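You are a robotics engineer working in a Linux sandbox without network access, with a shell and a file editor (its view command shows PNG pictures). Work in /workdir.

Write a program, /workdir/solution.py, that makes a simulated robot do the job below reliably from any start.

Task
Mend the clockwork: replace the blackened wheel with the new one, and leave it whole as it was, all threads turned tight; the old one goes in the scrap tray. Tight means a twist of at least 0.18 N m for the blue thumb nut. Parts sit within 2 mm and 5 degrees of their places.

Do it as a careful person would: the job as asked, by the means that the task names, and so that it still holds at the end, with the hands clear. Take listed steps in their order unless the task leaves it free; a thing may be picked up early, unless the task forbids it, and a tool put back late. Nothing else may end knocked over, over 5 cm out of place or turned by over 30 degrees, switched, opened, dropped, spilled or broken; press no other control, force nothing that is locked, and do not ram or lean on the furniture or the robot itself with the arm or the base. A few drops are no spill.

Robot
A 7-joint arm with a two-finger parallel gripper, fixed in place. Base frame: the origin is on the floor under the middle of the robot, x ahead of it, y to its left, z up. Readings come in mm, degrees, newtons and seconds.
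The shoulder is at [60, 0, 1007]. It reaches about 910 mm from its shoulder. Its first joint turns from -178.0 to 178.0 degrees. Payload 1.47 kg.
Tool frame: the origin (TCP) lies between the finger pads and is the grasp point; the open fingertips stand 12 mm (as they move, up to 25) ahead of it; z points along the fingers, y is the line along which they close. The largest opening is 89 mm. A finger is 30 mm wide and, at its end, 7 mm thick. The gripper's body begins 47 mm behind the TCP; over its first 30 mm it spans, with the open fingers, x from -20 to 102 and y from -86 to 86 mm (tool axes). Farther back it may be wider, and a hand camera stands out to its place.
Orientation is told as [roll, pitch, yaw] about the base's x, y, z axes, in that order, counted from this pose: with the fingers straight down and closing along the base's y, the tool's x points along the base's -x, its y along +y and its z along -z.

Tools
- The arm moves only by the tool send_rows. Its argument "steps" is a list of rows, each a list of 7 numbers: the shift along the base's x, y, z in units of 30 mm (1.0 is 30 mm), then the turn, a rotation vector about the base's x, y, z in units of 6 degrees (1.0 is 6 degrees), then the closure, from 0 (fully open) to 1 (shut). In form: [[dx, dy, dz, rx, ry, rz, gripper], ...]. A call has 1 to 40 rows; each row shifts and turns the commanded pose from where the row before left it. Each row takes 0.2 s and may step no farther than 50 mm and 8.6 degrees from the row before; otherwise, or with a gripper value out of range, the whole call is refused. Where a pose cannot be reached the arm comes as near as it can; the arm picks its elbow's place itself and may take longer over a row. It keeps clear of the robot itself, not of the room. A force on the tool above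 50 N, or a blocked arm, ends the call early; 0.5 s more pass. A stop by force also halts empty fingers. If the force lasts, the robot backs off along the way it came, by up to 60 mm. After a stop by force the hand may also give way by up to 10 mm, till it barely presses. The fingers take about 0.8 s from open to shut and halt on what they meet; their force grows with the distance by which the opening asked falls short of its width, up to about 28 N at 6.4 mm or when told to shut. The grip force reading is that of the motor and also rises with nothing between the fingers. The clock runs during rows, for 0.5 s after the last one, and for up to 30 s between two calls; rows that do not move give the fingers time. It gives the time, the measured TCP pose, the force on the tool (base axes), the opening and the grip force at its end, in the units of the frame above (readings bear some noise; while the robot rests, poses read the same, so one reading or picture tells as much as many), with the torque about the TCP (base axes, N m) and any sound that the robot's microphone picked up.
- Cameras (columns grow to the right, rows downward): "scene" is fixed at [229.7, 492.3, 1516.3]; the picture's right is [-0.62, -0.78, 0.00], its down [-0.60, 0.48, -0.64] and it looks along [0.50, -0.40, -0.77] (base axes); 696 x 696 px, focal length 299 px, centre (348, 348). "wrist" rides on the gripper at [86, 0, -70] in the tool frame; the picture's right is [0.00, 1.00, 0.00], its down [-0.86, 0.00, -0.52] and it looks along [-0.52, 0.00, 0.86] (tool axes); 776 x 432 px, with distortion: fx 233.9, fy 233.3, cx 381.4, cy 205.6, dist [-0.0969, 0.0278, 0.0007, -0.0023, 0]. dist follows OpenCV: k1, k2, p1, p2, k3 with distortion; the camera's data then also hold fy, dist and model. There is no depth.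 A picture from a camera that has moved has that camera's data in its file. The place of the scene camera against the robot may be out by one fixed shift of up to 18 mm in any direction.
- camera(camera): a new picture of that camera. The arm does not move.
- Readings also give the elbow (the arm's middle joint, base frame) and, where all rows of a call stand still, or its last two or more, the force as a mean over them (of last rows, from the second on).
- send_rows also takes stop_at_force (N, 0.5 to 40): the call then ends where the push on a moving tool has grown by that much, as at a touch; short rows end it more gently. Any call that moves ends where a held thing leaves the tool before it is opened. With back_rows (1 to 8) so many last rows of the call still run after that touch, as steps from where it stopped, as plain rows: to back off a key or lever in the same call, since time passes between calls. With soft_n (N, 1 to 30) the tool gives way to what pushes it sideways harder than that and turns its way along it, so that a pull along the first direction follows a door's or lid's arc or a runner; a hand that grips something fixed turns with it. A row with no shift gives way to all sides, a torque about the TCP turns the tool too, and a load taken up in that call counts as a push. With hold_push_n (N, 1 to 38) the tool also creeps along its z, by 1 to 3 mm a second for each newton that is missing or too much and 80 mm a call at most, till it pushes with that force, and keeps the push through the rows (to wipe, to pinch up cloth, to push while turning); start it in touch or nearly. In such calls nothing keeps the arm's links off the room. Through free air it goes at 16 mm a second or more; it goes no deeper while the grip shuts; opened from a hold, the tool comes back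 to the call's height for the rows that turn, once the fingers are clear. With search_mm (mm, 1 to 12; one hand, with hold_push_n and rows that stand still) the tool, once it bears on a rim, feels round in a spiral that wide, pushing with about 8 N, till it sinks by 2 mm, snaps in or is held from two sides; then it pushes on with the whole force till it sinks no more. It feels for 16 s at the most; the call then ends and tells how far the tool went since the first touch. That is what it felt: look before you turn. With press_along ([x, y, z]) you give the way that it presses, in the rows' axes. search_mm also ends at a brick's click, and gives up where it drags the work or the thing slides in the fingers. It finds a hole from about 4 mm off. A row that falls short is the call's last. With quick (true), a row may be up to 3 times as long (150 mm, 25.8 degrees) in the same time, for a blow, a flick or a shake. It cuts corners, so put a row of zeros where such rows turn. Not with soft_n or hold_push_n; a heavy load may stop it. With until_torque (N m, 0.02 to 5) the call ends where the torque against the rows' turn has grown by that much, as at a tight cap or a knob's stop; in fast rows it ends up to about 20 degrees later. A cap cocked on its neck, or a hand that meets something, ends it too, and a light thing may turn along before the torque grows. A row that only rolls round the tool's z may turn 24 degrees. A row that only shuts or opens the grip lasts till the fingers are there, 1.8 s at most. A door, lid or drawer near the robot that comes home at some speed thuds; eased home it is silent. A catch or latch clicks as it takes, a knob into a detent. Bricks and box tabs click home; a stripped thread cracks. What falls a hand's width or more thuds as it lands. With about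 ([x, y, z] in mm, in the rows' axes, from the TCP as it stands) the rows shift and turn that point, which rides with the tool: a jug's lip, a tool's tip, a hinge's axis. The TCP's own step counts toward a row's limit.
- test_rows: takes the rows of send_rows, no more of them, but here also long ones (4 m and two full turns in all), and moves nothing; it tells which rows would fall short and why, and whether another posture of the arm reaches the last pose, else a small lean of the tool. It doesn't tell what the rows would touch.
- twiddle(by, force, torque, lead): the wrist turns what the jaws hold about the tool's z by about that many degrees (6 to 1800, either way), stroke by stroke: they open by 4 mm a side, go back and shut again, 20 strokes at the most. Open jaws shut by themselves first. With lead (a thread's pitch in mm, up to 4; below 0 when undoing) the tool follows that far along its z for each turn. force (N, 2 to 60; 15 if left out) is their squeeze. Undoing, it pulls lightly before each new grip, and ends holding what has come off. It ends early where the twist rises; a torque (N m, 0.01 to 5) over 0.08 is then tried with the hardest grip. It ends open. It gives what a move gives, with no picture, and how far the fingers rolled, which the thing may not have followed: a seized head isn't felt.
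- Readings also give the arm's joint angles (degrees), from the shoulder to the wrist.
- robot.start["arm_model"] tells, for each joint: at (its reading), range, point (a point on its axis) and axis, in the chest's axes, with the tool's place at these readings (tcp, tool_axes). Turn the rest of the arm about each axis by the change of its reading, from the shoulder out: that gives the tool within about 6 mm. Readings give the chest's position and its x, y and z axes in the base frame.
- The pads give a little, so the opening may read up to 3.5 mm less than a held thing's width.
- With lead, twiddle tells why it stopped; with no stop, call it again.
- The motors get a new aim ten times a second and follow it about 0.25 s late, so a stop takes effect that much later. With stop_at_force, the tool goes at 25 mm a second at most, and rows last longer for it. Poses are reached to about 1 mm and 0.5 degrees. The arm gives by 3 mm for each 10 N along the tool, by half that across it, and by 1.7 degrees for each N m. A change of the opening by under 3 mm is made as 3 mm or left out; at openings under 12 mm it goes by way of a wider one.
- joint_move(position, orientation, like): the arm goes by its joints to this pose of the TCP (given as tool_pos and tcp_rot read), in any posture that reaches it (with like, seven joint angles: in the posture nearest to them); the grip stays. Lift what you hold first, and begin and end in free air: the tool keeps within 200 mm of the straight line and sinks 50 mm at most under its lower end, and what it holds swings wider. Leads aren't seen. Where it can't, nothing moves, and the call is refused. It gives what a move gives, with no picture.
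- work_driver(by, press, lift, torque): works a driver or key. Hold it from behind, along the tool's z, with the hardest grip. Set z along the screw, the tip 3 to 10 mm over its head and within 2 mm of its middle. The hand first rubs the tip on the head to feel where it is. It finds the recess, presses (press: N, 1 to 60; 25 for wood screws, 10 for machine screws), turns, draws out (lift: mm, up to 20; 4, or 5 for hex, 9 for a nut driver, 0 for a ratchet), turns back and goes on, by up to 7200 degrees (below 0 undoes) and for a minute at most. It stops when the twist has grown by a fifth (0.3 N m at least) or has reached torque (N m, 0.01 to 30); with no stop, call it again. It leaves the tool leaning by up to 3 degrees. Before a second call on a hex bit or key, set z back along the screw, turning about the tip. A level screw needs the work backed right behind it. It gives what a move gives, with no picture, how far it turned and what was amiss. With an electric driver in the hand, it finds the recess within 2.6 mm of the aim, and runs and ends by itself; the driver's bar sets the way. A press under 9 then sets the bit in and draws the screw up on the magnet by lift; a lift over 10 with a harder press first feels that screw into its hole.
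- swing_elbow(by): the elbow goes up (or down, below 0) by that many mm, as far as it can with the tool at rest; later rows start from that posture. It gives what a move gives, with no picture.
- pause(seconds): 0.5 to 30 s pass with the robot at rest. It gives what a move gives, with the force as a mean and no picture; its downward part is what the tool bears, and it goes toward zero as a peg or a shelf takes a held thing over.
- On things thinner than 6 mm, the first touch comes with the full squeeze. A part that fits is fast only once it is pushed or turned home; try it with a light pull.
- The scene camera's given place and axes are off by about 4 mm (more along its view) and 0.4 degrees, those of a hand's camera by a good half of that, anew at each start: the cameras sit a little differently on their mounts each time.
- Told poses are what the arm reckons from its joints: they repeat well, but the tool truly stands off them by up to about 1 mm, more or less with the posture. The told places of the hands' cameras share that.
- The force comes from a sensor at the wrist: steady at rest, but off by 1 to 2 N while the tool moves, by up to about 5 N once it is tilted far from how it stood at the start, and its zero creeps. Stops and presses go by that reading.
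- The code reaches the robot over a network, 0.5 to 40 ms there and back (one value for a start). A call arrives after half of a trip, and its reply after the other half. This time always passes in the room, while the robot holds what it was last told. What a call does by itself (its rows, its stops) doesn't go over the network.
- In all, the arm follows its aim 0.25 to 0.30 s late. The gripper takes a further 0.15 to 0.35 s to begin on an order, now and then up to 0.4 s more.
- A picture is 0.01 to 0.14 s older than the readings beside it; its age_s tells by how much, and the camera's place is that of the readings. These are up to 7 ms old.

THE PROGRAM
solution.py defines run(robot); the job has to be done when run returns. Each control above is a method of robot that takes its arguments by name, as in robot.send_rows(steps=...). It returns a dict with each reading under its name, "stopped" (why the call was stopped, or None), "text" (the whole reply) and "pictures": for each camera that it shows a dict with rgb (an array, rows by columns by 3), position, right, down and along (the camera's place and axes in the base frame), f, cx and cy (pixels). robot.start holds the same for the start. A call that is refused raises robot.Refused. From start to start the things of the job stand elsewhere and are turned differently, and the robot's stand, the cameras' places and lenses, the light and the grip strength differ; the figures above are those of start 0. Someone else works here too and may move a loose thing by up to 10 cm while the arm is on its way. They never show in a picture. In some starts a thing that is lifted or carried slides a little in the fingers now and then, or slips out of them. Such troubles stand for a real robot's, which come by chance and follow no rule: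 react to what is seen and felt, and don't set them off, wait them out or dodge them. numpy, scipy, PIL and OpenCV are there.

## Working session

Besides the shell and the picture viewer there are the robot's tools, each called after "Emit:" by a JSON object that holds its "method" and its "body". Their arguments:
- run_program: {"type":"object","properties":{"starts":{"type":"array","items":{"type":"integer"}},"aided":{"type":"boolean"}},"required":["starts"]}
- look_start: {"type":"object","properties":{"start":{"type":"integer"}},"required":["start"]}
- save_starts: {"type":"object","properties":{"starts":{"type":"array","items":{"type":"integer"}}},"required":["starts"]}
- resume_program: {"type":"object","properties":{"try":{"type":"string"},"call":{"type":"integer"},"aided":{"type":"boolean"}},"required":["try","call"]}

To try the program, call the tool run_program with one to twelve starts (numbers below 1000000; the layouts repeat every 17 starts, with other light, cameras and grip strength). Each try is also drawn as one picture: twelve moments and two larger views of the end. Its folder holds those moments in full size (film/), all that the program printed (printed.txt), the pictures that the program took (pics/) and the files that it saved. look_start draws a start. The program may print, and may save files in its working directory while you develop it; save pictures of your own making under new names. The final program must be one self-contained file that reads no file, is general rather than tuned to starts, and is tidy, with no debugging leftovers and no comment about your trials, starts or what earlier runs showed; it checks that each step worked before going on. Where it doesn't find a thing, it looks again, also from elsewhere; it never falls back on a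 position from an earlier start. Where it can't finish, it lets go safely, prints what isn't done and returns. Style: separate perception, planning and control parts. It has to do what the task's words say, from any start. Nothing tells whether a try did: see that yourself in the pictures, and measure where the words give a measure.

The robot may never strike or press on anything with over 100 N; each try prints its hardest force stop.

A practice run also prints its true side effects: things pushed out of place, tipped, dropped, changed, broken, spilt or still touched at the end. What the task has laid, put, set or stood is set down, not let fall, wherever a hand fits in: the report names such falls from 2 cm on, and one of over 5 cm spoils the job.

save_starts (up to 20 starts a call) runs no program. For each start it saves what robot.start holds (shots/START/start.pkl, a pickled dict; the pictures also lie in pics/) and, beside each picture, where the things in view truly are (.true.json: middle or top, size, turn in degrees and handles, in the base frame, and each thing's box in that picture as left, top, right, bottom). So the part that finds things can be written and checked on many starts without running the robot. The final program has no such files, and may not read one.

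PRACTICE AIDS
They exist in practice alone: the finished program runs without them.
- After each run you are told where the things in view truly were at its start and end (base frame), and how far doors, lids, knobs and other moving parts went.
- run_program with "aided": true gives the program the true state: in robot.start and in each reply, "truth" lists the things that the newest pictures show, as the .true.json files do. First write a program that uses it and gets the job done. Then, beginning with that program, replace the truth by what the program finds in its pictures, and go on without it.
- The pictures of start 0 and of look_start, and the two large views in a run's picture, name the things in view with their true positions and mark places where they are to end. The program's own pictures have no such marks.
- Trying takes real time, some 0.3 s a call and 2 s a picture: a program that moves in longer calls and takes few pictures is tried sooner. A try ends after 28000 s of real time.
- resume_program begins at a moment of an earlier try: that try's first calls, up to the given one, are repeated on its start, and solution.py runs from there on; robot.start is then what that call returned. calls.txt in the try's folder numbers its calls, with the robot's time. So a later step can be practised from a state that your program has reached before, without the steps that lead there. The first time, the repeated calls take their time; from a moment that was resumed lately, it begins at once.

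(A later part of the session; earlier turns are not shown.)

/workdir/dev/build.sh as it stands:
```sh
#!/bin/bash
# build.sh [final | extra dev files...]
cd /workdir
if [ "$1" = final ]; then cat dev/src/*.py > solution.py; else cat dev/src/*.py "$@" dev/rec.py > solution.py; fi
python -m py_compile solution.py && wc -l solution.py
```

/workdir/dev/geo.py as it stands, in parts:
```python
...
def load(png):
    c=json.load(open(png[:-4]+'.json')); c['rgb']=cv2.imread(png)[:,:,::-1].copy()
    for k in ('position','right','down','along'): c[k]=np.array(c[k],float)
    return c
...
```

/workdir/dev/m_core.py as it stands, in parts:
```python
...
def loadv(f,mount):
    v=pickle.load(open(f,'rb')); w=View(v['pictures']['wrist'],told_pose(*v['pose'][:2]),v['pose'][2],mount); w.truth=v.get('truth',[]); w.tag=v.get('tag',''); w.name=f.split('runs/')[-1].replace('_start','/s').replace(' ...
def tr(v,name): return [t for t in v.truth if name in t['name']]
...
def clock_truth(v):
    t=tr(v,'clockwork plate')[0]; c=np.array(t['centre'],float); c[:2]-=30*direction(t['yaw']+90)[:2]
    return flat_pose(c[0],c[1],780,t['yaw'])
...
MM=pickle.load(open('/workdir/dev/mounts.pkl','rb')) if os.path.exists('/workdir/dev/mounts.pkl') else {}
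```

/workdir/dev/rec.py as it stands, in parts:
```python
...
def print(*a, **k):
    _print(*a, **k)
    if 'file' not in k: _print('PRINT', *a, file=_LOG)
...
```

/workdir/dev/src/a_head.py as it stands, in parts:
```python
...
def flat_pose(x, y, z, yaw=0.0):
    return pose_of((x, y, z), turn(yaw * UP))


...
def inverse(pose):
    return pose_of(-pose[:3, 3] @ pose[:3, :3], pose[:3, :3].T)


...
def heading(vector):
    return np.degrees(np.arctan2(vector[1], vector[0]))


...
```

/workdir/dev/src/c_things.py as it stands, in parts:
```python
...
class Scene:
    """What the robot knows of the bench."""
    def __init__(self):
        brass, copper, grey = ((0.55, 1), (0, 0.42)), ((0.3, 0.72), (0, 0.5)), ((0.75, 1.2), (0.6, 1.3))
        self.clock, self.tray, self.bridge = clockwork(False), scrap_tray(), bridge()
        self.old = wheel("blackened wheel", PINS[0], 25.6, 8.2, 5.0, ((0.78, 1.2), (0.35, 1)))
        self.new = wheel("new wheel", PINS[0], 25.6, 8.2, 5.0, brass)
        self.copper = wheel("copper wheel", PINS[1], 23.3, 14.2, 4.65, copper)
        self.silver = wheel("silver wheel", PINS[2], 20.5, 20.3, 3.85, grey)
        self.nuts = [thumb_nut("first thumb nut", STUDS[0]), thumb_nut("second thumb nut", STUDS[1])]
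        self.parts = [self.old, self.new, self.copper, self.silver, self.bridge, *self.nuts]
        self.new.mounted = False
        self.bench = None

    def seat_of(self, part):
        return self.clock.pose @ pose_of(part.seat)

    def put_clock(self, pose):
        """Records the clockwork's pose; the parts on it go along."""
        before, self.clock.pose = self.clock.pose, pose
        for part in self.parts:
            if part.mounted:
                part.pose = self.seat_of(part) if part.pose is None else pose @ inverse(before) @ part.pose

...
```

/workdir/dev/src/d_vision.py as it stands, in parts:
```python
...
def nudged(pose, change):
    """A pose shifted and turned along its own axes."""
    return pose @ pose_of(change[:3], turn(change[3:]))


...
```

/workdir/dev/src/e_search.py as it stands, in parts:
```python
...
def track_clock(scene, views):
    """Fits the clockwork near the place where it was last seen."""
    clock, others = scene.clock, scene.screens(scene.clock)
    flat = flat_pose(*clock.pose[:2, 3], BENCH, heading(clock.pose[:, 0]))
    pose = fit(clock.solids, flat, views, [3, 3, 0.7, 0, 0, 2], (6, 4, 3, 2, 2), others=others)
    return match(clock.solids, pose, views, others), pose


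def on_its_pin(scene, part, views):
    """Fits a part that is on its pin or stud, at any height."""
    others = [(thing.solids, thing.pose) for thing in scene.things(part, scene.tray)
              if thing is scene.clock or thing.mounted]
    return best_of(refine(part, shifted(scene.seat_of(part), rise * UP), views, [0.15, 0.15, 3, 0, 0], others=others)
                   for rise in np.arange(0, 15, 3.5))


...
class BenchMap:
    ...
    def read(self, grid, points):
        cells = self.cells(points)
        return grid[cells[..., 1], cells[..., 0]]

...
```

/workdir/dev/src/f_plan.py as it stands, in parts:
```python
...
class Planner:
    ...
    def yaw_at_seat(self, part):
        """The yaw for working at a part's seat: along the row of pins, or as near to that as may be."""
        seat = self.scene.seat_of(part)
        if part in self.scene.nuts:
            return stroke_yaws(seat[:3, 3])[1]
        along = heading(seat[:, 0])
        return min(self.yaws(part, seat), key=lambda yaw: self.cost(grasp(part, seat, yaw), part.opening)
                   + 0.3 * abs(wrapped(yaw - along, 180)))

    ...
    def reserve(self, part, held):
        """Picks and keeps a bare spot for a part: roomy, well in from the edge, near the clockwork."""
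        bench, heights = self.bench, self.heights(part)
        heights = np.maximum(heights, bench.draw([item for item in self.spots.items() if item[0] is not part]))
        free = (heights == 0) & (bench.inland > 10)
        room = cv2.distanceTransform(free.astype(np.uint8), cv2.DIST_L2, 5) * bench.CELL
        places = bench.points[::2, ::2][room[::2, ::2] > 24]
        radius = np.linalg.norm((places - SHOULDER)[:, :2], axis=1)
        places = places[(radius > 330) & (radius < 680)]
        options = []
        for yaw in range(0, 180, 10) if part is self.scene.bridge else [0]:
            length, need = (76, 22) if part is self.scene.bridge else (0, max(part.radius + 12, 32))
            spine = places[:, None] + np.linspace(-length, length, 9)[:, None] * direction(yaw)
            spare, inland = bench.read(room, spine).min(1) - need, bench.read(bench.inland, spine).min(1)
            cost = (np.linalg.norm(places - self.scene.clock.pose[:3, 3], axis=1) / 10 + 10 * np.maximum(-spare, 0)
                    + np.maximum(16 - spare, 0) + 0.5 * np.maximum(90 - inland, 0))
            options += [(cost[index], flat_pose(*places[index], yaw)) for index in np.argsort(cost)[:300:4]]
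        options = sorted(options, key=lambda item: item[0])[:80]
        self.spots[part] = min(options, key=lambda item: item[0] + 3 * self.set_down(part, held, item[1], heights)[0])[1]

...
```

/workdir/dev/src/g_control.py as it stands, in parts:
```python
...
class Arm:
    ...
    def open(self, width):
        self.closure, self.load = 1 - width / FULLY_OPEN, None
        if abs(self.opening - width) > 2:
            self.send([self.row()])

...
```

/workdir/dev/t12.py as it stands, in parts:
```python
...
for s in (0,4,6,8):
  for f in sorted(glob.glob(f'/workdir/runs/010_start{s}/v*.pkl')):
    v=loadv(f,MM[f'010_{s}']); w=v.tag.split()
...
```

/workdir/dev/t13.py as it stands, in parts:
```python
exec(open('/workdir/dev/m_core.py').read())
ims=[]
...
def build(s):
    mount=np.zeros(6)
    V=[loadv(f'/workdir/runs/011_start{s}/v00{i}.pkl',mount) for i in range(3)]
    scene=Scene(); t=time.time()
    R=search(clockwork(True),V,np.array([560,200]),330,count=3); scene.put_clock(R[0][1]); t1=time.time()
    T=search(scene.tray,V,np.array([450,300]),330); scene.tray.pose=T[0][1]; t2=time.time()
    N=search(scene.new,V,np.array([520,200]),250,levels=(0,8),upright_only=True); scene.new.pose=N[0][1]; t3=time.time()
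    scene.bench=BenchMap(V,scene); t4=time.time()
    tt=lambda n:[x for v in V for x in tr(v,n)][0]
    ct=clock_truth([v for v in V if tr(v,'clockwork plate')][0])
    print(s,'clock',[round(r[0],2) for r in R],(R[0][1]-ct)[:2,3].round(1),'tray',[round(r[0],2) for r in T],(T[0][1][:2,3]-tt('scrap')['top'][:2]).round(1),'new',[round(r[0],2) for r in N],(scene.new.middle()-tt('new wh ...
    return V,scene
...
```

View /workdir/dev/m0.png

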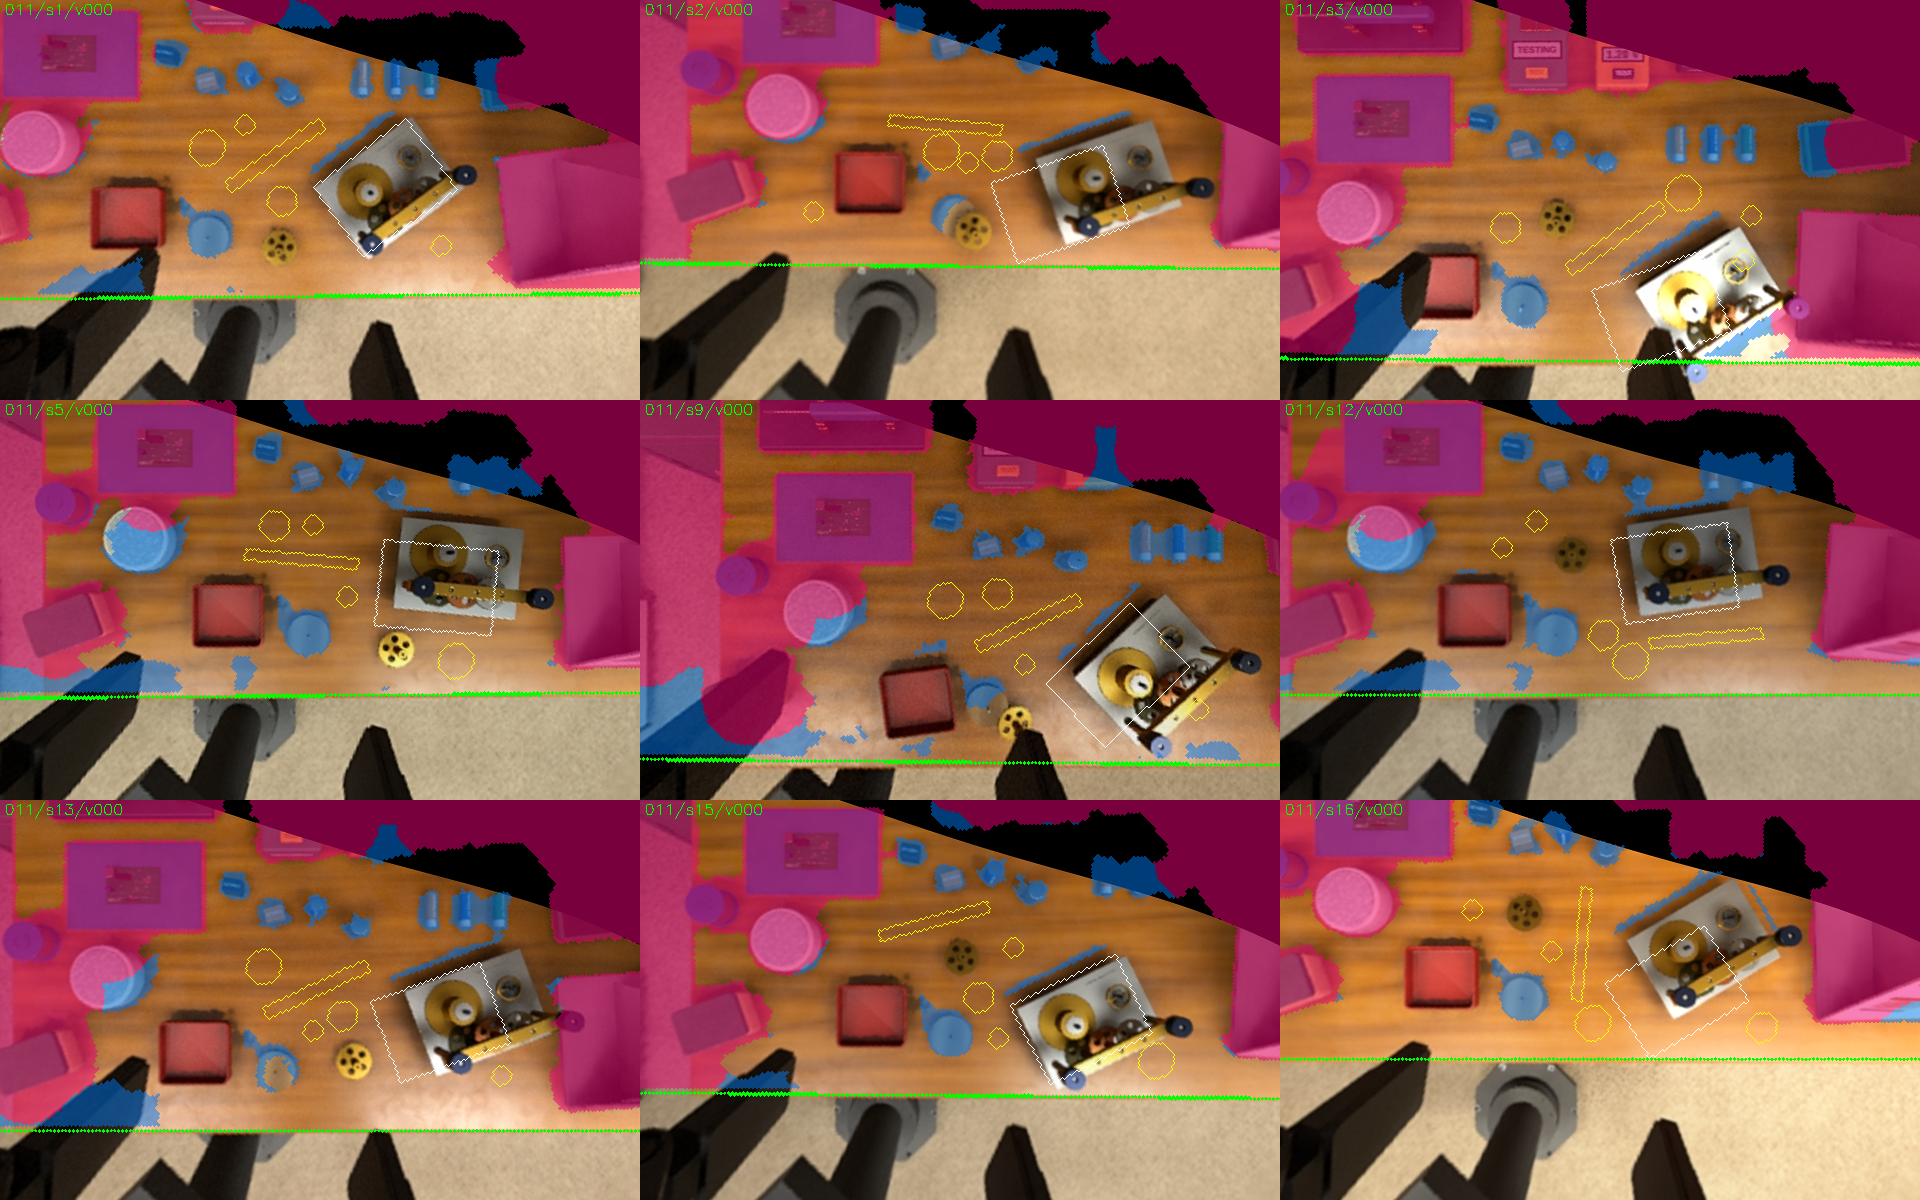

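```bash
cd /workdir; sed -i 's/self.grown((voters == 0) \& (screens > 0), 8)/self.grown((voters == 0) \& (screens > 0), 24)/' dev/src/e_search.py
sed -i 's/+ 0.3 \* abs(wrapped(yaw - along, 180)))/+ 0.05 * abs(wrapped(yaw - along, 180)))/; s/(radius < 680)/(radius < 690)/' dev/src/f_plan.py
cat > dev/t15.py <<'EOF'
exec(open('/workdir/dev/m_core.py').read())
for s in (8,6):
    scene=Scene(); first=True
    P=dict(bridge=scene.bridge,silver=scene.silver,copper=scene.copper,black=scene.old,new=scene.new)
    nut=-1
    for f in sorted(glob.glob(f'/workdir/runs/010_start{s}/v*.pkl')):
        v=loadv(f,MM[f'010_{s}']); w=v.tag.split()
        if not tr(v,'clockwork plate'): continue
        ct=clock_truth(v)
        if first: scene.put_clock(ct); first=False
        # truth state of parts
        for p,n in ((scene.bridge,'bridge'),(scene.silver,'silver'),(scene.copper,'copper'),(scene.old,'blackened'),(scene.new,'new wheel')):
            t=tr(v,n)
            if t: 
                c=np.array(t[0]['centre']); p.pose=flat_pose(c[0],c[1],c[2]-p.height/2,t[0]['yaw']); p.mounted=np.linalg.norm(p.pose[:3,3]-scene.seat_of(p)[:3,3])<5
        for p,t in zip(scene.nuts,sorted(tr(v,'thumb nut'),key=lambda t:t['centre'][0])):
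            c=np.array(t['centre']); p.pose=flat_pose(c[0],c[1],c[2]-6.5)
        for p in scene.nuts: p.mounted=np.linalg.norm(p.pose[:3,3]-scene.seat_of(p)[:3,3])<9
        if np.linalg.norm(v.tool[:2,3]-ct[:2,3])>100: continue
        scene.clock.pose=nudged(ct,[1.5,-1.5,0,0,0,1]); t0=time.time()
        sc,p=track_clock(scene,[v]); scene.clock.pose=p
        d=inverse(ct)@p
        out=f'{v.name} {v.tag:15s} {sc:.2f} {(p-ct)[:3,3].round(1)} {heading(d[:,0]):.1f} {time.time()-t0:.1f}s'
        if w[-1] in('near','tight','clock'):
            for q in scene.parts:
                if q.mounted and (w[0] in q.name or (w[0]=='tight' and 'nut' in q.name) or (w[0]=='open' and q is scene.silver)):
                    t0=time.time(); a,b=on_its_pin(scene,q,[v]); out+=f' | {q.name} {a:.2f} rise {b[2,3]-scene.seat_of(q)[2,3]:.1f} {time.time()-t0:.1f}s'
        print(out)
EOF
python dev/t15.py
```

```text
010/s8/v000 around nut      0.74 [-0.6 -0.4  0.3] 0.1 0.1s
010/s8/v001 nut lifted      0.74 [-1.1 -0.5  0.5] 0.0 0.1s
010/s8/v004 around nut      0.69 [-1.3 -0.5  0.7] 0.2 0.1s
010/s8/v005 nut lifted      0.74 [-1.1 -0.5  0.1] 0.0 0.1s
010/s8/v008 bridge near     0.68 [-1.  -0.1  0.3] 0.1 0.1s | bridge 0.59 rise 0.0 0.2s
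010/s8/v009 bridge gripped  0.60 [-0.7 -0.3  0.1] 0.1 0.1s
010/s8/v010 bridge lifted   0.70 [-1.1 -0.2  0. ] 0.1 0.1s
010/s8/v013 open clock      0.74 [-1.1 -0.4  0.2] 0.1 0.1s | silver wheel 0.40 rise 0.1 0.3s
010/s8/v014 open clock      0.80 [-0.9 -0.3 -0. ] 0.1 0.1s | silver wheel 0.45 rise 0.4 0.3s
010/s8/v015 open clock      0.75 [-0.9 -0.1  0.1] 0.1 0.1s | silver wheel 0.49 rise 0.3 0.3s
010/s8/v016 silver near     0.68 [-0.9 -0.3  0.1] 0.1 0.1s | silver wheel 0.37 rise 0.1 0.3s
010/s8/v017 silver gripped  0.61 [-0.9 -0.1 -0. ] 0.0 0.1s
010/s8/v018 silver lifted   0.72 [-0.9 -0.4  0.1] 0.1 0.1s
010/s8/v021 copper near     0.66 [-0.9 -0.   0.2] 0.2 0.1s | copper wheel 0.55 rise 0.1 0.3s
010/s8/v022 copper gripped  0.61 [-0.9 -0.2  0.1] 0.1 0.1s
010/s8/v023 copper lifted   0.69 [-1.1 -0.2  0. ] 0.2 0.1s
010/s8/v026 black near      0.63 [-0.8 -0.3 -0. ] 0.1 0.1s | blackened wheel 0.56 rise -0.1 0.3s
010/s8/v027 black gripped   0.63 [-0.7 -0.1  0.2] 0.0 0.1s
010/s8/v028 black lifted    0.67 [-0.8 -0.1 -0.1] 0.1 0.1s
010/s8/v031 bare            0.76 [-1.2 -0.1  0.4] 0.1 0.1s
010/s8/v032 bare            0.77 [-0.9 -0.5 -0.1] 0.1 0.1s
010/s8/v033 bare            0.76 [-0.9 -0.4 -0.2] 0.2 0.1s
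010/s8/v037 new hover       0.68 [-0.9 -0.4  0.2] 0.1 0.1s
010/s8/v038 new in          0.62 [-0.9  0.   0.1] 0.0 0.1s
010/s8/v042 copper hover    0.67 [-1.  -0.1  0.1] 0.1 0.1s
010/s8/v043 copper in       0.62 [-0.8 -0.2  0.1] 0.1 0.1s
010/s8/v047 silver hover    0.75 [-0.9 -0.2  0.1] 0.1 0.1s
010/s8/v048 silver in       0.59 [-0.8 -0.2 -0.3] 0.0 0.1s
010/s8/v052 bridge hover    0.69 [-1.2 -0.1  0.2] 0.0 0.1s
010/s8/v053 bridge in       0.61 [-0.8 -0.2  0.3] 0.1 0.1s
010/s8/v057 nut hover       0.70 [-1.2 -0.3  0.3] -0.0 0.1s
010/s8/v058 nut stuck       0.68 [-1.2 -0.2  0.2] -0.1 0.1s
010/s8/v059 nut in          0.67 [-1.  -0.3  0.2] -0.0 0.1s
010/s8/v060 screwing        0.67 [-0.9 -0.3  0.3] -0.0 0.1s
010/s8/v061 screwing        0.67 [-0.8 -0.5  0.2] -0.0 0.1s
010/s8/v062 screwing        0.67 [-0.9 -0.2  0.2] 0.0 0.1s
010/s8/v063 tight           0.78 [-0.7 -0.1  0.2] 0.2 0.1s | first thumb nut 0.69 rise 0.2 0.1s
010/s8/v067 nut hover       0.70 [-1.  -0.5  0.2] 0.0 0.1s
010/s8/v068 nut stuck       0.69 [-1.  -0.4  0.1] 0.1 0.1s
010/s8/v069 nut in          0.72 [-1.  -0.4  0.1] 0.0 0.1s
010/s8/v070 screwing        0.72 [-1.  -0.2  0.1] 0.0 0.1s
010/s8/v071 screwing        0.70 [-0.8 -0.7  0. ] 0.0 0.1s
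010/s8/v072 screwing        0.70 [-1.  -0.5 -0.1] 0.0 0.1s
010/s8/v073 tight           0.79 [-1.2  0.1  0.2] 0.0 0.1s | first thumb nut 0.52 rise 0.2 0.1s | second thumb nut 0.69 rise 0.0 0.1s
010/s6/v000 around nut      0.69 [-0.4 -0.5 -0.6] -0.1 0.1s
010/s6/v001 nut lifted      0.73 [ 0.1  0.4 -0.1] 0.3 0.1s
010/s6/v004 around nut      0.68 [-1.   0.8  0.5] 0.3 0.1s
010/s6/v005 nut lifted      0.70 [-0.8  0.2  0.1] 0.3 0.1s
010/s6/v008 bridge near     0.74 [-0.5  0.6  0.2] 0.2 0.1s | bridge 0.66 rise 0.1 0.2s
010/s6/v009 bridge gripped  0.70 [-0.4  0.6  0.2] 0.2 0.1s
010/s6/v010 bridge lifted   0.74 [-0.5  0.5 -0. ] 0.3 0.1s
010/s6/v013 open clock      0.74 [-0.6  0.3  0.3] 0.3 0.1s | silver wheel 0.36 rise -0.3 0.3s
010/s6/v014 open clock      0.76 [-0.7  0.5  0.1] 0.3 0.1s | silver wheel 0.38 rise -0.0 0.3s
010/s6/v015 open clock      0.77 [-0.4  0.4 -0.2] 0.2 0.1s | silver wheel 0.46 rise 0.1 0.3s
010/s6/v016 silver near     0.70 [-0.5  0.3  0.1] 0.2 0.1s | silver wheel 0.40 rise -0.0 0.3s
010/s6/v017 silver gripped  0.64 [-0.6  0.3  0.1] 0.3 0.1s
010/s6/v018 silver lifted   0.73 [-0.4  0.6  0.1] 0.2 0.1s
010/s6/v021 copper near     0.72 [-0.5  0.6  0.2] 0.2 0.1s | copper wheel 0.47 rise -0.0 0.3s
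010/s6/v022 copper gripped  0.67 [-0.4  0.4 -0. ] 0.2 0.1s
010/s6/v023 copper lifted   0.73 [-0.4  0.5  0.1] 0.2 0.1s
010/s6/v026 black near      0.72 [-0.3  0.2 -0. ] 0.1 0.1s | blackened wheel 0.62 rise -0.7 0.3s
010/s6/v027 black gripped   0.71 [-0.4 -0.3 -0.1] 0.1 0.1s
010/s6/v028 black lifted    0.71 [-0.4  0.5 -0. ] 0.2 0.1s
010/s6/v031 bare            0.75 [-0.5  0.7  0.3] 0.2 0.1s
010/s6/v032 bare            0.77 [-0.6  0.6  0. ] 0.3 0.1s
010/s6/v033 bare            0.80 [-0.5  0.5 -0.2] 0.2 0.1s
010/s6/v037 new hover       0.71 [-0.4  0.1  0.1] 0.2 0.1s
010/s6/v038 new stuck       0.70 [-0.5  0.2 -0. ] 0.2 0.1s
010/s6/v039 new in          0.70 [0.  0.3 0.1] 0.1 0.1s
010/s6/v043 copper hover    0.71 [-0.6  0.6  0.2] 0.2 0.1s
010/s6/v044 copper stuck    0.71 [-0.5  0.6  0.1] 0.2 0.1s
010/s6/v045 copper in       0.70 [-0.5  0.4 -0. ] 0.2 0.1s
010/s6/v046 stop            0.70 [-0.5  0.4 -0. ] 0.2 0.1s
```

```bash
cd /workdir; grep -n "snap 37" runs/010_start6/log.txt; awk '/snap 36 /{f=1} f' runs/010_start6/log.txt | cut -c1-330 | head -70; dev/build.sh dev/x1.py; python -m pyflakes solution.py 2>&1 | head
```

```text
210:snap 37 new hover
snap 36 new lifted
   TRUTH new wheel [518.0, 303.0, 806.0] 34.0 1 [790.0, 821.0]
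go[518. 304. 905.] t 303.6 [517.5, 303.4, 904.1] [0.0, 0.2, -44.6] F [0.3, 0.0, -0.7] T [-0.01, 0.07, 0.0] op 11.5 27.9  
go[601.1 206.9 905. ] t 305.6 [601.4, 207.5, 905.7] [0.4, -0.2, -93.8] F [-0.1, 0.1, -0.3] T [-0.02, 0.01, 0.01] op 11.5 27.8  
go[601.1 206.9 896.5] t 306.3 [601.4, 206.4, 896.2] [-0.1, 0.0, -93.8] F [0.0, 0.2, -0.5] T [-0.03, 0.02, 0.02] op 11.5 27.7  
go[601.1 206.9 892.5] t 307.1 [601.7, 206.7, 892.6] [-0.1, 0.0, -93.8] F [0.1, 0.1, -0.5] T [-0.01, 0.03, 0.0] op 11.5 27.5  
fine t 307.8 [600.4, 207.2, 891.8] [0.4, -0.2, -93.7] F [0.2, 0.1, -0.4] T [-0.02, 0.04, 0.01] op 11.5 28.0  
fine t 308.6 [601.5, 206.9, 892.8] [-0.1, 0.0, -93.8] F [0.2, 0.1, -0.5] T [-0.01, 0.04, 0.01] op 11.5 27.8  
fine t 309.4 [601.3, 206.9, 892.7] [-0.1, 0.0, -93.7] F [0.2, 0.1, -0.5] T [-0.01, 0.04, 0.01] op 11.5 28.3  
snap 37 new hover
go[601.1 206.9 848.5] t 311.2 [601.2, 207.2, 887.1] [0.2, 0.1, -93.5] F [0.1, 0.0, -0.4] T [-0.01, 0.07, 0.0] op 11.5 27.8 stopped in row 6: the force on the tool changed by as much as was asked; the commanded pose now lies on the row's line, as far along as the tool got 
   extra {'stopped in row 6': "the force on the tool changed by as much as was asked; the commanded pose now lies on the row's line, as far along as the tool got"}
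snap 38 new stuck
   TRUTH new wheel [601.0, 206.0, 857.0] -12.0 1 [842.0, 873.0]
search t 319.0 [600.1, 206.8, 850.8] [1.5, 0.6, -94.2] F [-0.72, -0.17, 4.65] T [0.01, 0.07, 0.01] op 11.2 27.3 stopped in row 10: it sank and bears again, or is held from two sides; the commanded pose is now the measured one 
   extra {'the tool went since the first touch': [-1.2, -0.4, -0.2], 'stopped in row 10': 'it sank and bears again, or is held from two sides; the commanded pose is now the measured one'}
time: 319.0
tool_pos: [600.1, 206.8, 850.8]
tcp_rot: [1.5, 0.6, -94.2]
force: [0.3, 0.4, 0.5]
mean force: [-0.72, -0.17, 4.65]
ft_torque: [0.01, 0.07, 0.01]
opening: 11.2
finger_force: 27.3
joint angles: [9.1, 27.2, 13.7, 101.4, -8.1, 50.7, -59.6]
elbow: [235.0, 40.9, 1244.0]
joints allow a turn about the tool's z of: [270.0, -140.0]
the tool went since the first touch: [-1.2, -0.4, -0.2]
chest position: [-0.1, 0.0, 1007.2]
chest axes: [[1.0, 0.0, 0.0], [0.0, 1.0, 0.0], [0.0, 0.0, 1.0]]
stopped in row 10: it sank and bears again, or is held from two sides; the commanded pose is now the measured one
snap 39 new in
   TRUTH new wheel [600.0, 206.0, 821.0] -8.0 1 [806.0, 837.0]
grip24 t 320.4 [600.1, 206.8, 850.8] [1.5, 0.6, -94.2] F [0.34, 0.25, 0.28] T [0.0, 0.07, 0.01] op 23.6 0.1  
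go[600.1 206.8 905. ] t 321.3 [600.0, 206.2, 904.3] [1.4, 0.6, -94.2] F [0.3, -0.2, -0.2] T [0.02, 0.07, 0.01] op 23.6 0.1  
grip24 t 322.1 [600.3, 206.4, 904.9] [1.5, 0.6, -94.2] F [0.14, 0.11, 0.14] T [-0.02, 0.06, 0.01] op 23.6 0.1  
go[294.2 371.7 905. ] t 325.1 [293.8, 371.6, 904.8] [-0.1, -0.2, -45.0] F [0.3, 0.0, 0.2] T [0.01, 0.07, 0.0] op 23.6 0.0  
go[294.2 371.7 850.1] t 326.2 [294.7, 372.2, 850.6] [0.0, 0.2, -45.0] F [0.2, -0.1, 0.2] T [0.02, 0.06, 0.01] op 23.6 0.0  
snap 40 copper near
go[294.2 371.7 828.1] t 328.6 [293.4, 371.6, 828.2] [0.0, 0.2, -45.0] F [0.3, 0.0, 0.3] T [0.01, 0.07, 0.0] op 23.6 0.1  
fine t 329.4 [294.8, 372.0, 828.2] [0.0, 0.2, -45.0] F [0.2, 0.0, 0.2] T [-0.01, 0.05, 0.0] op 23.6 0.1  
fine t 330.2 [293.2, 371.6, 828.0] [0.2, -0.2, -45.0] F [0.2, 0.1, 0.2] T [-0.02, 0.06, 0.0] op 23.6 0.0  
fine t 330.9 [294.5, 372.2, 828.1] [0.0, 0.2, -45.0] F [0.2, 0.0, 0.1] T [0.01, 0.05, -0.01] op 23.6 0.0  
fine t 331.7 [294.1, 371.1, 828.1] [0.0, 0.2, -45.0] F [0.2, 0.1, 0.1] T [0.0, 0.05, -0.01] op 23.6 0.1  
grip0 t 333.1 [294.0, 371.1, 828.1] [0.2, -0.3, -45.0] F [0.22, 0.02, 0.12] T [-0.02, 0.08, 0.0] op 11.2 28.3  
snap 41 copper gripped
go[294.  371.1 838.1] t 334.3 [293.6, 371.2, 837.6] [0.2, -0.2, -45.0] F [0.2, 0.0, -0.5] T [0.01, 0.04, 0.0] op 11.2 28.0  
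snap 42 copper lifted
   TRUTH copper third wheel [293.0, 372.0, 805.0] -45.0 1 [789.0, 820.0]
go[294.2 371.7 905. ] t 335.3 [294.4, 371.3, 905.3] [-0.1, 0.1, -45.1] F [0.5, 0.1, -0.3] T [-0.01, 0.09, 0.0] op 11.2 27.8  
go[599.  174.8 905. ] t 338.0 [599.2, 174.6, 905.3] [0.3, -0.3, -93.8] F [0.3, 0.1, -0.5] T [-0.02, 0.06, 0.01] op 11.2 28.0  
go[599.  174.8 896.3] t 338.7 [598.6, 175.4, 896.8] [-0.4, -0.5, -94.2] F [0.3, 0.1, -0.3] T [-0.01, 0.06, 0.0] op 11.2 27.5  
go[599.  174.8 892.3] t 339.5 [598.9, 174.7, 892.6] [0.1, -0.3, -94.3] F [-1.1, -0.7, 1.2] T [-0.05, 0.13, 0.0] op 11.2 28.1  
snap 43 copper hover
go[599.  174.8 848.3] t 340.6 [598.8, 174.8, 892.1] [0.3, -0.3, -94.2] F [0.2, 0.0, -0.3] T [-0.02, 0.05, 0.01] op 11.2 28.1 stopped in row 3: the force on the tool changed by as much as was asked; the commanded pose now lies on the row's line, as far along as the tool got 
   extra {'stopped in row 3': "the force on the tool changed by as much as was asked; the commanded pose now lies on the row's line, as far along as the tool got"}
snap 44 copper stuck
   TRUTH copper third wheel [599.0, 175.0, 857.0] -94.0 1 [841.0, 873.0]
search t 350.4 [598.0, 173.6, 856.2] [1.1, 0.4, -93.7] F [-1.62, -1.44, 5.31] T [-0.04, 0.03, 0.0] op 11.2 27.6 stopped in row 10: it sank and bears again, or is held from two sides; the commanded pose is now the measured one 
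   extra {'the tool went since the first touch': [-0.9, -0.7, -0.3], 'stopped in row 10': 'it sank and bears again, or is held from two sides; the commanded pose is now the measured one'}
time: 350.4
tool_pos: [598.0, 173.6, 856.2]
tcp_rot: [1.1, 0.4, -93.7]
force: [0.1, 0.0, 0.0]
mean force: [-1.62, -1.44, 5.31]
ft_torque: [-0.04, 0.03, 0.0]
opening: 11.2
finger_force: 27.6
joint angles: [6.0, 24.7, 13.4, 104.2, -7.2, 50.7, -63.6]
elbow: [227.0, 30.1, 1252.1]
1169 solution.py
python3.13: No module named pyflakes
```

```bash
cd /workdir; cat > dev/names.py <<'EOF'
import ast,sys,builtins,symtable
src=open(sys.argv[1]).read(); top=symtable.symtable(src,'f','exec')
defined={s.get_name() for s in top.get_symbols() if s.is_assigned() or s.is_imported() or s.is_namespace()}
used=set()
def walk(t):
    for s in t.get_symbols():
        if s.is_global() and s.is_referenced():
            used.add(s.get_name())
            if s.get_name() not in defined and not hasattr(builtins,s.get_name()): print('UNDEFINED',s.get_name(),'in',t.get_name())
    for c in t.get_children(): walk(c)
walk(top)
tree=ast.parse(src)
attrs={n.attr for n in ast.walk(tree) if isinstance(n,ast.Attribute) and isinstance(n.ctx,ast.Load)}
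if '-u' in sys.argv:
    print('unused:',sorted(defined-used-{'run'}))
    print('unused methods:',[f.name for c in tree.body if isinstance(c,ast.ClassDef) for f in c.body if isinstance(f,ast.FunctionDef) and f.name not in attrs and f.name!='__init__'])
    print('long lines:',[i+1 for i,l in enumerate(src.split('\n')) if len(l)>120])
EOF
sed -i 's#^python -m py_compile solution.py .*#python -m py_compile solution.py \&\& python dev/names.py solution.py \&\& wc -l solution.py#' dev/build.sh; dev/build.sh dev/x1.py
python - <<'EOF'
import pickle
for s in range(17):
    d=pickle.load(open(f'/workdir/shots/{s}/start.pkl','rb')); print(s,int(abs(d['tool_pos'][0])*10)%3,d['tool_pos'],d['tcp_rot'],end=' | ')
EOF
```

```text
1169 solution.py
0 0 [439.5, -132.5, 1104.4] [0.0, 0.0, 0.1] | 1 2 [398.0, 64.2, 1104.8] [-0.1, 0.1, 0.1] | 2 0 [420.6, 206.8, 1040.2] [0.0, -0.1, 0.1] | 3 0 [449.4, 96.5, 1104.7] [0.0, -0.1, 0.0] | 4 1 [292.9, 398.3, 1114.0] [-0.1, 0.0, 0.1] | 5 2 [413.9, 207.4, 1066.9] [0.0, 0.0, 0.0] | 6 1 [380.8, 374.9, 1072.4] [0.0, -0.1, 0.1] | 7 2 [372.2, 252.0, 1083.0] [0.0, 0.0, 0.0] | 8 2 [473.6, 89.3, 1062.8] [0.0, 0.0, 0.0] | 9 2 [429.8, 316.1, 1057.4] [-0.1, 0.1, 0.1] | 10 1 [391.0, 16.1, 1095.9] [0.1, -0.1, -0.1] | 11 2 [443.0, -33.9, 1047.9] [0.0, -0.1, 0.1] | 12 0 [380.7, 92.3, 1103.9] [0.0, 0.0, 0.0] | 13 1 [451.6, -99.1, 1037.4] [0.0, 0.0, 0.1] | 14 2 [350.3, 132.6, 1044.1] [0.0, 0.0, 0.0] | 15 2 [406.1, -73.2, 1108.3] [0.0, 0.0, 0.0] | 16 0 [389.4, 250.1, 1079.9] [0.0, -0.1, 0.0] | 
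```

Emit:
{"method": "run_program", "body": {"starts": [2,3,13,6,9,5], "aided": true}}

```text
start 2: the program crashed; ended at 24 s after 8 calls; force stops 0; side effects: none; picture: runs/012_start2/film.png
truly, at the start (base frame, mm): clockwork plate middle [757.0, 102.0, 817.0], turned -26.0 degrees; new wheel middle [573.0, 186.0, 805.0], turned 180.0 degrees; copper third wheel middle [743.0, 75.0, 821.0], turned -26.0 degrees; silver escape wheel middle [772.0, 61.0, 821.0], turned -26.0 degrees; brass bridge middle [743.0, 75.0, 841.0], turned -26.0 degrees; blue thumb nut middle [679.0, 107.0, 851.0], turned -26.0 degrees; blue thumb nut middle [808.0, 43.0, 851.0], turned -26.0 degrees; blackened wheel middle [715.0, 89.0, 821.0], turned -26.0 degrees; clock scrap top [516.0, 340.0, 784.0], turned -45.0 degrees; wheel stand middle [570.0, 213.0, 791.0], turned -143.0 degrees; scrap tray middle [516.0, 340.0, 791.0], turned -45.0 degrees; sponge middle [350.0, 492.0, 796.0], turned -25.0 degrees; flux remover pad middle [505.0, 506.0, 795.0], turned -45.0 degrees; relay middle [739.0, 400.0, 790.0], turned -30.0 degrees
truly, at the end (base frame, mm): clockwork plate middle [757.0, 102.0, 817.0], turned -26.0 degrees; new wheel middle [573.0, 186.0, 805.0], turned 180.0 degrees; copper third wheel middle [743.0, 75.0, 821.0], turned -26.0 degrees; silver escape wheel middle [772.0, 61.0, 821.0], turned -26.0 degrees; brass bridge middle [743.0, 75.0, 841.0], turned -26.0 degrees; blue thumb nut middle [679.0, 107.0, 851.0], turned -26.0 degrees; blue thumb nut middle [808.0, 43.0, 851.0], turned -26.0 degrees; blackened wheel middle [715.0, 89.0, 821.0], turned -26.0 degrees; clock scrap top [516.0, 340.0, 784.0], turned -45.0 degrees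; wheel stand middle [570.0, 213.0, 791.0], turned -143.0 degrees; small motor middle [810.0, 301.0, 798.0], turned -45.0 degrees; double-a battery middle [905.0, 240.0, 787.0], turned -45.0 degrees; double-a battery middle [940.0, 205.0, 787.0], turned -45.0 degrees; double-a battery middle [976.0, 170.0, 787.0], turned -45.0 degrees; capacitor middle [788.0, 364.0, 795.0], turned -45.0 degrees; relay middle [739.0, 400.0, 790.0], turned -30.0 degrees
Traceback (most recent call last):
  File "solution.py", line 1169, in run
    _run(_Rec(robot))
    ~~~~^^^^^^^^^^^^^
  File "solution.py", line 1087, in run
    if not C: arm.move(shifted(t,100*UP))
              ~~~~~~~~^^^^^^^^^^^^^^^^^^^
  File "solution.py", line 1028, in move
    raise Setback(f"a move fell short: {stopped}")
<run_path>.Setback: a move fell short: None

start 3: the program ran to its end; ended at 124 s after 118 calls; force stops 0; side effects: none; picture: runs/012_start3/film.png
truly, at the start (base frame, mm): clockwork plate middle [602.0, 26.0, 817.0], turned -13.0 degrees; new wheel middle [523.0, 254.0, 795.0], turned -180.0 degrees; copper third wheel middle [595.0, -4.0, 821.0], turned -13.0 degrees; silver escape wheel middle [626.0, -11.0, 821.0], turned -13.0 degrees; brass bridge middle [595.0, -4.0, 841.0], turned -13.0 degrees; blue thumb nut middle [525.0, 13.0, 851.0], turned -13.0 degrees; blue thumb nut middle [665.0, -20.0, 851.0], turned -13.0 degrees; blackened wheel middle [564.0, 4.0, 821.0], turned -13.0 degrees; clock scrap top [339.0, 304.0, 784.0], turned -45.0 degrees; wheel stand middle [399.0, 202.0, 791.0], turned -135.0 degrees; scrap tray middle [339.0, 304.0, 791.0], turned -45.0 degrees; small motor middle [633.0, 265.0, 798.0], turned -45.0 degrees;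 capacitor middle [612.0, 329.0, 795.0], turned -45.0 degrees; relay middle [562.0, 364.0, 790.0], turned -30.0 degrees; double-a battery middle [728.0, 205.0, 787.0], turned -45.0 degrees
truly, at the end (base frame, mm): clockwork plate middle [602.0, 26.0, 817.0], turned -13.0 degrees; new wheel middle [523.0, 254.0, 795.0], turned -180.0 degrees; copper third wheel middle [595.0, -4.0, 821.0], turned -13.0 degrees; silver escape wheel middle [626.0, -11.0, 821.0], turned -13.0 degrees; brass bridge middle [595.0, -4.0, 841.0], turned -13.0 degrees; blue thumb nut middle [525.0, 13.0, 851.0], turned -34.0 degrees; blue thumb nut middle [665.0, -20.0, 851.0], turned -13.0 degrees; blackened wheel middle [564.0, 4.0, 821.0], turned -13.0 degrees; clock scrap top [339.0, 304.0, 784.0], turned -45.0 degrees; wheel stand middle [399.0, 202.0, 791.0], turned -135.0 degrees; small motor middle [633.0, 265.0, 798.0], turned -45.0 degrees; double-a battery middle [728.0, 205.0, 787.0], turned -45.0 degrees; double-a battery middle [763.0, 170.0, 787.0], turned -45.0 degrees; double-a battery middle [799.0, 134.0, 787.0], turned -45.0 degrees; capacitor middle [612.0, 329.0, 795.0], turned -45.0 degrees; scrap tray middle [339.0, 304.0, 791.0], turned -45.0 degrees
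truly, parts that move: battery tester test key slides from 0 (shut) to 3 (open) mm: -0 at the start, -0 to -0 on the way, -0 at the end; parts meter test key slides from 0 (shut) to 3 (open) mm: -0 at the start, -0 to -0 on the way, -0 at the end

start 13: the program ran to its end; ended at 83 s after 56 calls; force stops 0; side effects: none; picture: runs/012_start13/film.png
truly, at the start (base frame, mm): clockwork plate middle [735.0, 62.0, 817.0], turned -25.0 degrees; new wheel middle [562.0, 130.0, 795.0], turned 139.0 degrees; copper third wheel middle [722.0, 35.0, 821.0], turned -25.0 degrees; silver escape wheel middle [751.0, 21.0, 821.0], turned -25.0 degrees; brass bridge middle [722.0, 35.0, 841.0], turned -25.0 degrees; blue thumb nut middle [657.0, 65.0, 851.0], turned -25.0 degrees; blue thumb nut middle [788.0, 5.0, 851.0], turned -25.0 degrees; blackened wheel middle [693.0, 48.0, 821.0], turned -25.0 degrees; clock scrap top [410.0, 304.0, 784.0], turned -45.0 degrees; wheel stand middle [470.0, 202.0, 791.0], turned -135.0 degrees
truly, at the end (base frame, mm): clockwork plate middle [735.0, 62.0, 817.0], turned -25.0 degrees; new wheel middle [562.0, 130.0, 795.0], turned 139.0 degrees; copper third wheel middle [722.0, 35.0, 821.0], turned -25.0 degrees; silver escape wheel middle [751.0, 21.0, 821.0], turned -25.0 degrees; brass bridge middle [722.0, 35.0, 841.0], turned -25.0 degrees; blue thumb nut middle [657.0, 65.0, 851.0], turned -32.0 degrees; blue thumb nut middle [788.0, 5.0, 851.0], turned -25.0 degrees; blackened wheel middle [693.0, 48.0, 821.0], turned -25.0 degrees; clock scrap top [410.0, 304.0, 784.0], turned -45.0 degrees; double-a battery middle [799.0, 205.0, 787.0], turned -45.0 degrees; small motor middle [704.0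, 265.0, 798.0], turned -45.0 degrees; double-a battery middle [834.0, 170.0, 787.0], turned -45.0 degrees; double-a battery middle [870.0, 134.0, 787.0], turned -45.0 degrees; wheel stand middle [470.0, 202.0, 791.0], turned -135.0 degrees; capacitor middle [682.0, 329.0, 795.0], turned -45.0 degrees; relay middle [633.0, 364.0, 790.0], turned -30.0 degrees
truly, parts that move: parts meter test key slides from 0 (shut) to 3 (open) mm: -0 at the start, -0 to -0 on the way, -0 at the end; battery charger power switch slides from 0 (shut) to 12 (open) mm: 0 at the start, 0 to 0 on the way, 0 at the end; battery tester test key slides from 0 (shut) to 3 (open) mm: -0 at the start, -0 to -0 on the way, -0 at the end

start 6: the program ran to its end; ended at 79 s after 54 calls; force stops 0; side effects: none; picture: runs/012_start6/film.png
truly, at the start (base frame, mm): clockwork plate middle [629.0, 172.0, 817.0], turned -94.0 degrees; new wheel middle [518.0, 304.0, 795.0], turned 33.0 degrees; copper third wheel middle [599.0, 175.0, 821.0], turned -94.0 degrees; silver escape wheel middle [596.0, 143.0, 821.0], turned -94.0 degrees; brass bridge middle [599.0, 175.0, 841.0], turned -94.0 degrees; blue thumb nut middle [604.0, 246.0, 851.0], turned -94.0 degrees; blue thumb nut middle [593.0, 103.0, 851.0], turned -94.0 degrees; blackened wheel middle [601.0, 206.0, 821.0], turned -94.0 degrees; clock scrap top [375.0, 410.0, 784.0], turned -45.0 degrees; scrap tray middle [375.0, 410.0, 791.0], turned -45.0 degrees; wheel stand middle [435.0, 308.0, 791.0], turned -135.0 degrees; flux remover pad middle [364.0, 576.0, 795.0], turned -45.0 degrees; relay middle [597.0, 470.0, 790.0], turned -30.0 degrees; sponge middle [208.0, 562.0, 796.0], turned -25.0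 degrees; suspect relay middle [583.0, 541.0, 790.0], turned -55.0 degrees; capacitor middle [647.0, 435.0, 795.0], turned -45.0 degrees
truly, at the end (base frame, mm): clockwork plate middle [629.0, 172.0, 817.0], turned -94.0 degrees; new wheel middle [518.0, 304.0, 795.0], turned 33.0 degrees; copper third wheel middle [599.0, 174.0, 821.0], turned -94.0 degrees; silver escape wheel middle [596.0, 143.0, 821.0], turned -94.0 degrees; brass bridge middle [599.0, 174.0, 841.0], turned -94.0 degrees; blue thumb nut middle [604.0, 246.0, 851.0], turned -102.0 degrees; blue thumb nut middle [593.0, 103.0, 851.0], turned -94.0 degrees; blackened wheel middle [601.0, 206.0, 821.0], turned -94.0 degrees; clock scrap top [375.0, 410.0, 784.0], turned -45.0 degrees; small motor middle [668.0, 371.0, 798.0], turned -45.0 degrees; double-a battery middle [763.0, 311.0, 787.0], turned -45.0 degrees; wheel stand middle [435.0, 308.0, 791.0], turned -135.0 degrees; capacitor middle [647.0, 435.0, 795.0], turned -45.0 degrees; double-a battery middle [799.0, 276.0, 787.0], turned -45.0 degrees; relay middle [597.0, 470.0, 790.0], turned -30.0 degrees; double-a battery middle [834.0, 240.0, 787.0], turned -45.0 degrees
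truly, parts that move: battery tester test key slides from 0 (shut) to 3 (open) mm: -0 at the start, -0 to -0 on the way, -0 at the end

start 9: the program ran to its end; ended at 70 s after 37 calls; force stops 0; side effects: none; picture: runs/012_start9/film.png
truly, at the start (base frame, mm): clockwork plate middle [705.0, -21.0, 817.0], turned -2.0 degrees; new wheel middle [516.0, 47.0, 796.0], turned -124.0 degrees; copper third wheel middle [704.0, -51.0, 821.0], turned -2.0 degrees; silver escape wheel middle [736.0, -52.0, 821.0], turned -2.0 degrees; brass bridge middle [704.0, -51.0, 841.0], turned -2.0 degrees; blue thumb nut middle [632.0, -48.0, 851.0], turned -2.0 degrees; blue thumb nut middle [776.0, -53.0, 851.0], turned -2.0 degrees; blackened wheel middle [672.0, -49.0, 821.0], turned -2.0 degrees; clock scrap top [442.0, 173.0, 784.0], turned -37.0 degrees; flux remover pad middle [435.0, 364.0, 795.0], turned -45.0 degrees; sponge middle [279.0, 350.0, 796.0], turned -25.0 degrees; scrap tray middle [442.0, 173.0, 791.0], turned -37.0 degrees; solder reel middle [392.0, 477.0, 794.0], turned -45.0 degrees; faulty circuit board middle [552.0, 438.0, 790.0], turned -45.0 degrees; silicone mat middle [552.0, 438.0, 782.0], turned -45.0 degrees; suspect relay middle [654.0, 329.0, 790.0], turned -55.0 degrees
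truly, at the end (base frame, mm): clockwork plate middle [705.0, -21.0, 817.0], turned -2.0 degrees; new wheel middle [516.0, 47.0, 796.0], turned -124.0 degrees; copper third wheel middle [704.0, -51.0, 821.0], turned -2.0 degrees; silver escape wheel middle [736.0, -52.0, 821.0], turned -2.0 degrees; brass bridge middle [704.0, -51.0, 841.0], turned -2.0 degrees; blue thumb nut middle [632.0, -48.0, 851.0], turned -17.0 degrees; blue thumb nut middle [776.0, -53.0, 851.0], turned -2.0 degrees; blackened wheel middle [672.0, -49.0, 821.0], turned -2.0 degrees; clock scrap top [442.0, 173.0, 784.0], turned -37.0 degrees; wheel stand middle [506.0, 96.0, 791.0], turned -135.0 degrees; small motor middle [739.0, 159.0, 798.0], turned -45.0 degrees; double-a battery middle [834.0, 99.0, 787.0], turned -45.0 degrees; double-a battery middle [870.0, 63.0, 787.0], turned -45.0 degrees; capacitor middle [718.0, 223.0, 795.0], turned -45.0 degrees; double-a battery middle [905.0, 28.0, 787.0], turned -45.0 degrees; scrap tray middle [442.0, 173.0, 791.0], turned -37.0 degrees
truly, parts that move: battery tester test key slides from 0 (shut) to 3 (open) mm: -0 at the start, -0 to -0 on the way, -0 at the end

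start 5: the program crashed; ended at 24 s after 8 calls; force stops 0; side effects: none; picture: runs/012_start5/film.png
truly, at the start (base frame, mm): clockwork plate middle [758.0, 122.0, 817.0], turned -51.0 degrees; new wheel middle [617.0, 94.0, 795.0], turned 125.0 degrees; copper third wheel middle [735.0, 103.0, 821.0], turned -51.0 degrees; silver escape wheel middle [755.0, 78.0, 821.0], turned -51.0 degrees; brass bridge middle [735.0, 103.0, 841.0], turned -51.0 degrees; blue thumb nut middle [690.0, 158.0, 851.0], turned -51.0 degrees; blue thumb nut middle [781.0, 47.0, 851.0], turned -51.0 degrees; blackened wheel middle [715.0, 127.0, 821.0], turned -51.0 degrees; clock scrap top [481.0, 304.0, 784.0], turned -45.0 degrees; scrap tray middle [481.0, 304.0, 791.0], turned -45.0 degrees; wheel stand middle [541.0, 202.0, 791.0], turned -135.0 degrees; sponge middle [315.0, 456.0, 796.0], turned -25.0 degrees; flux remover pad middle [470.0, 470.0, 795.0], turned -45.0 degrees; relay middle [704.0, 364.0, 790.0], turned -30.0 degrees
truly, at the end (base frame, mm): clockwork plate middle [758.0, 122.0, 817.0], turned -51.0 degrees; new wheel middle [617.0, 94.0, 795.0], turned 125.0 degrees; copper third wheel middle [735.0, 103.0, 821.0], turned -51.0 degrees; silver escape wheel middle [755.0, 78.0, 821.0], turned -51.0 degrees; brass bridge middle [735.0, 103.0, 841.0], turned -51.0 degrees; blue thumb nut middle [690.0, 158.0, 851.0], turned -51.0 degrees; blue thumb nut middle [781.0, 47.0, 851.0], turned -51.0 degrees; blackened wheel middle [715.0, 127.0, 821.0], turned -51.0 degrees; clock scrap top [481.0, 304.0, 784.0], turned -45.0 degrees; small motor middle [774.0, 265.0, 798.0], turned -45.0 degrees; double-a battery middle [870.0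, 205.0, 787.0], turned -45.0 degrees; double-a battery middle [905.0, 170.0, 787.0], turned -45.0 degrees; wheel stand middle [541.0, 202.0, 791.0], turned -135.0 degrees; capacitor middle [753.0, 329.0, 795.0], turned -45.0 degrees; double-a battery middle [940.0, 134.0, 787.0], turned -45.0 degrees; relay middle [704.0, 364.0, 790.0], turned -30.0 degrees
Traceback (most recent call last):
  File "solution.py", line 1169, in run
    _run(_Rec(robot))
    ~~~~^^^^^^^^^^^^^
  File "solution.py", line 1087, in run
    if not C: arm.move(shifted(t,100*UP))
              ~~~~~~~~^^^^^^^^^^^^^^^^^^^
  File "solution.py", line 1028, in move
    raise Setback(f"a move fell short: {stopped}")
<run_path>.Setback: a move fell short: None
```

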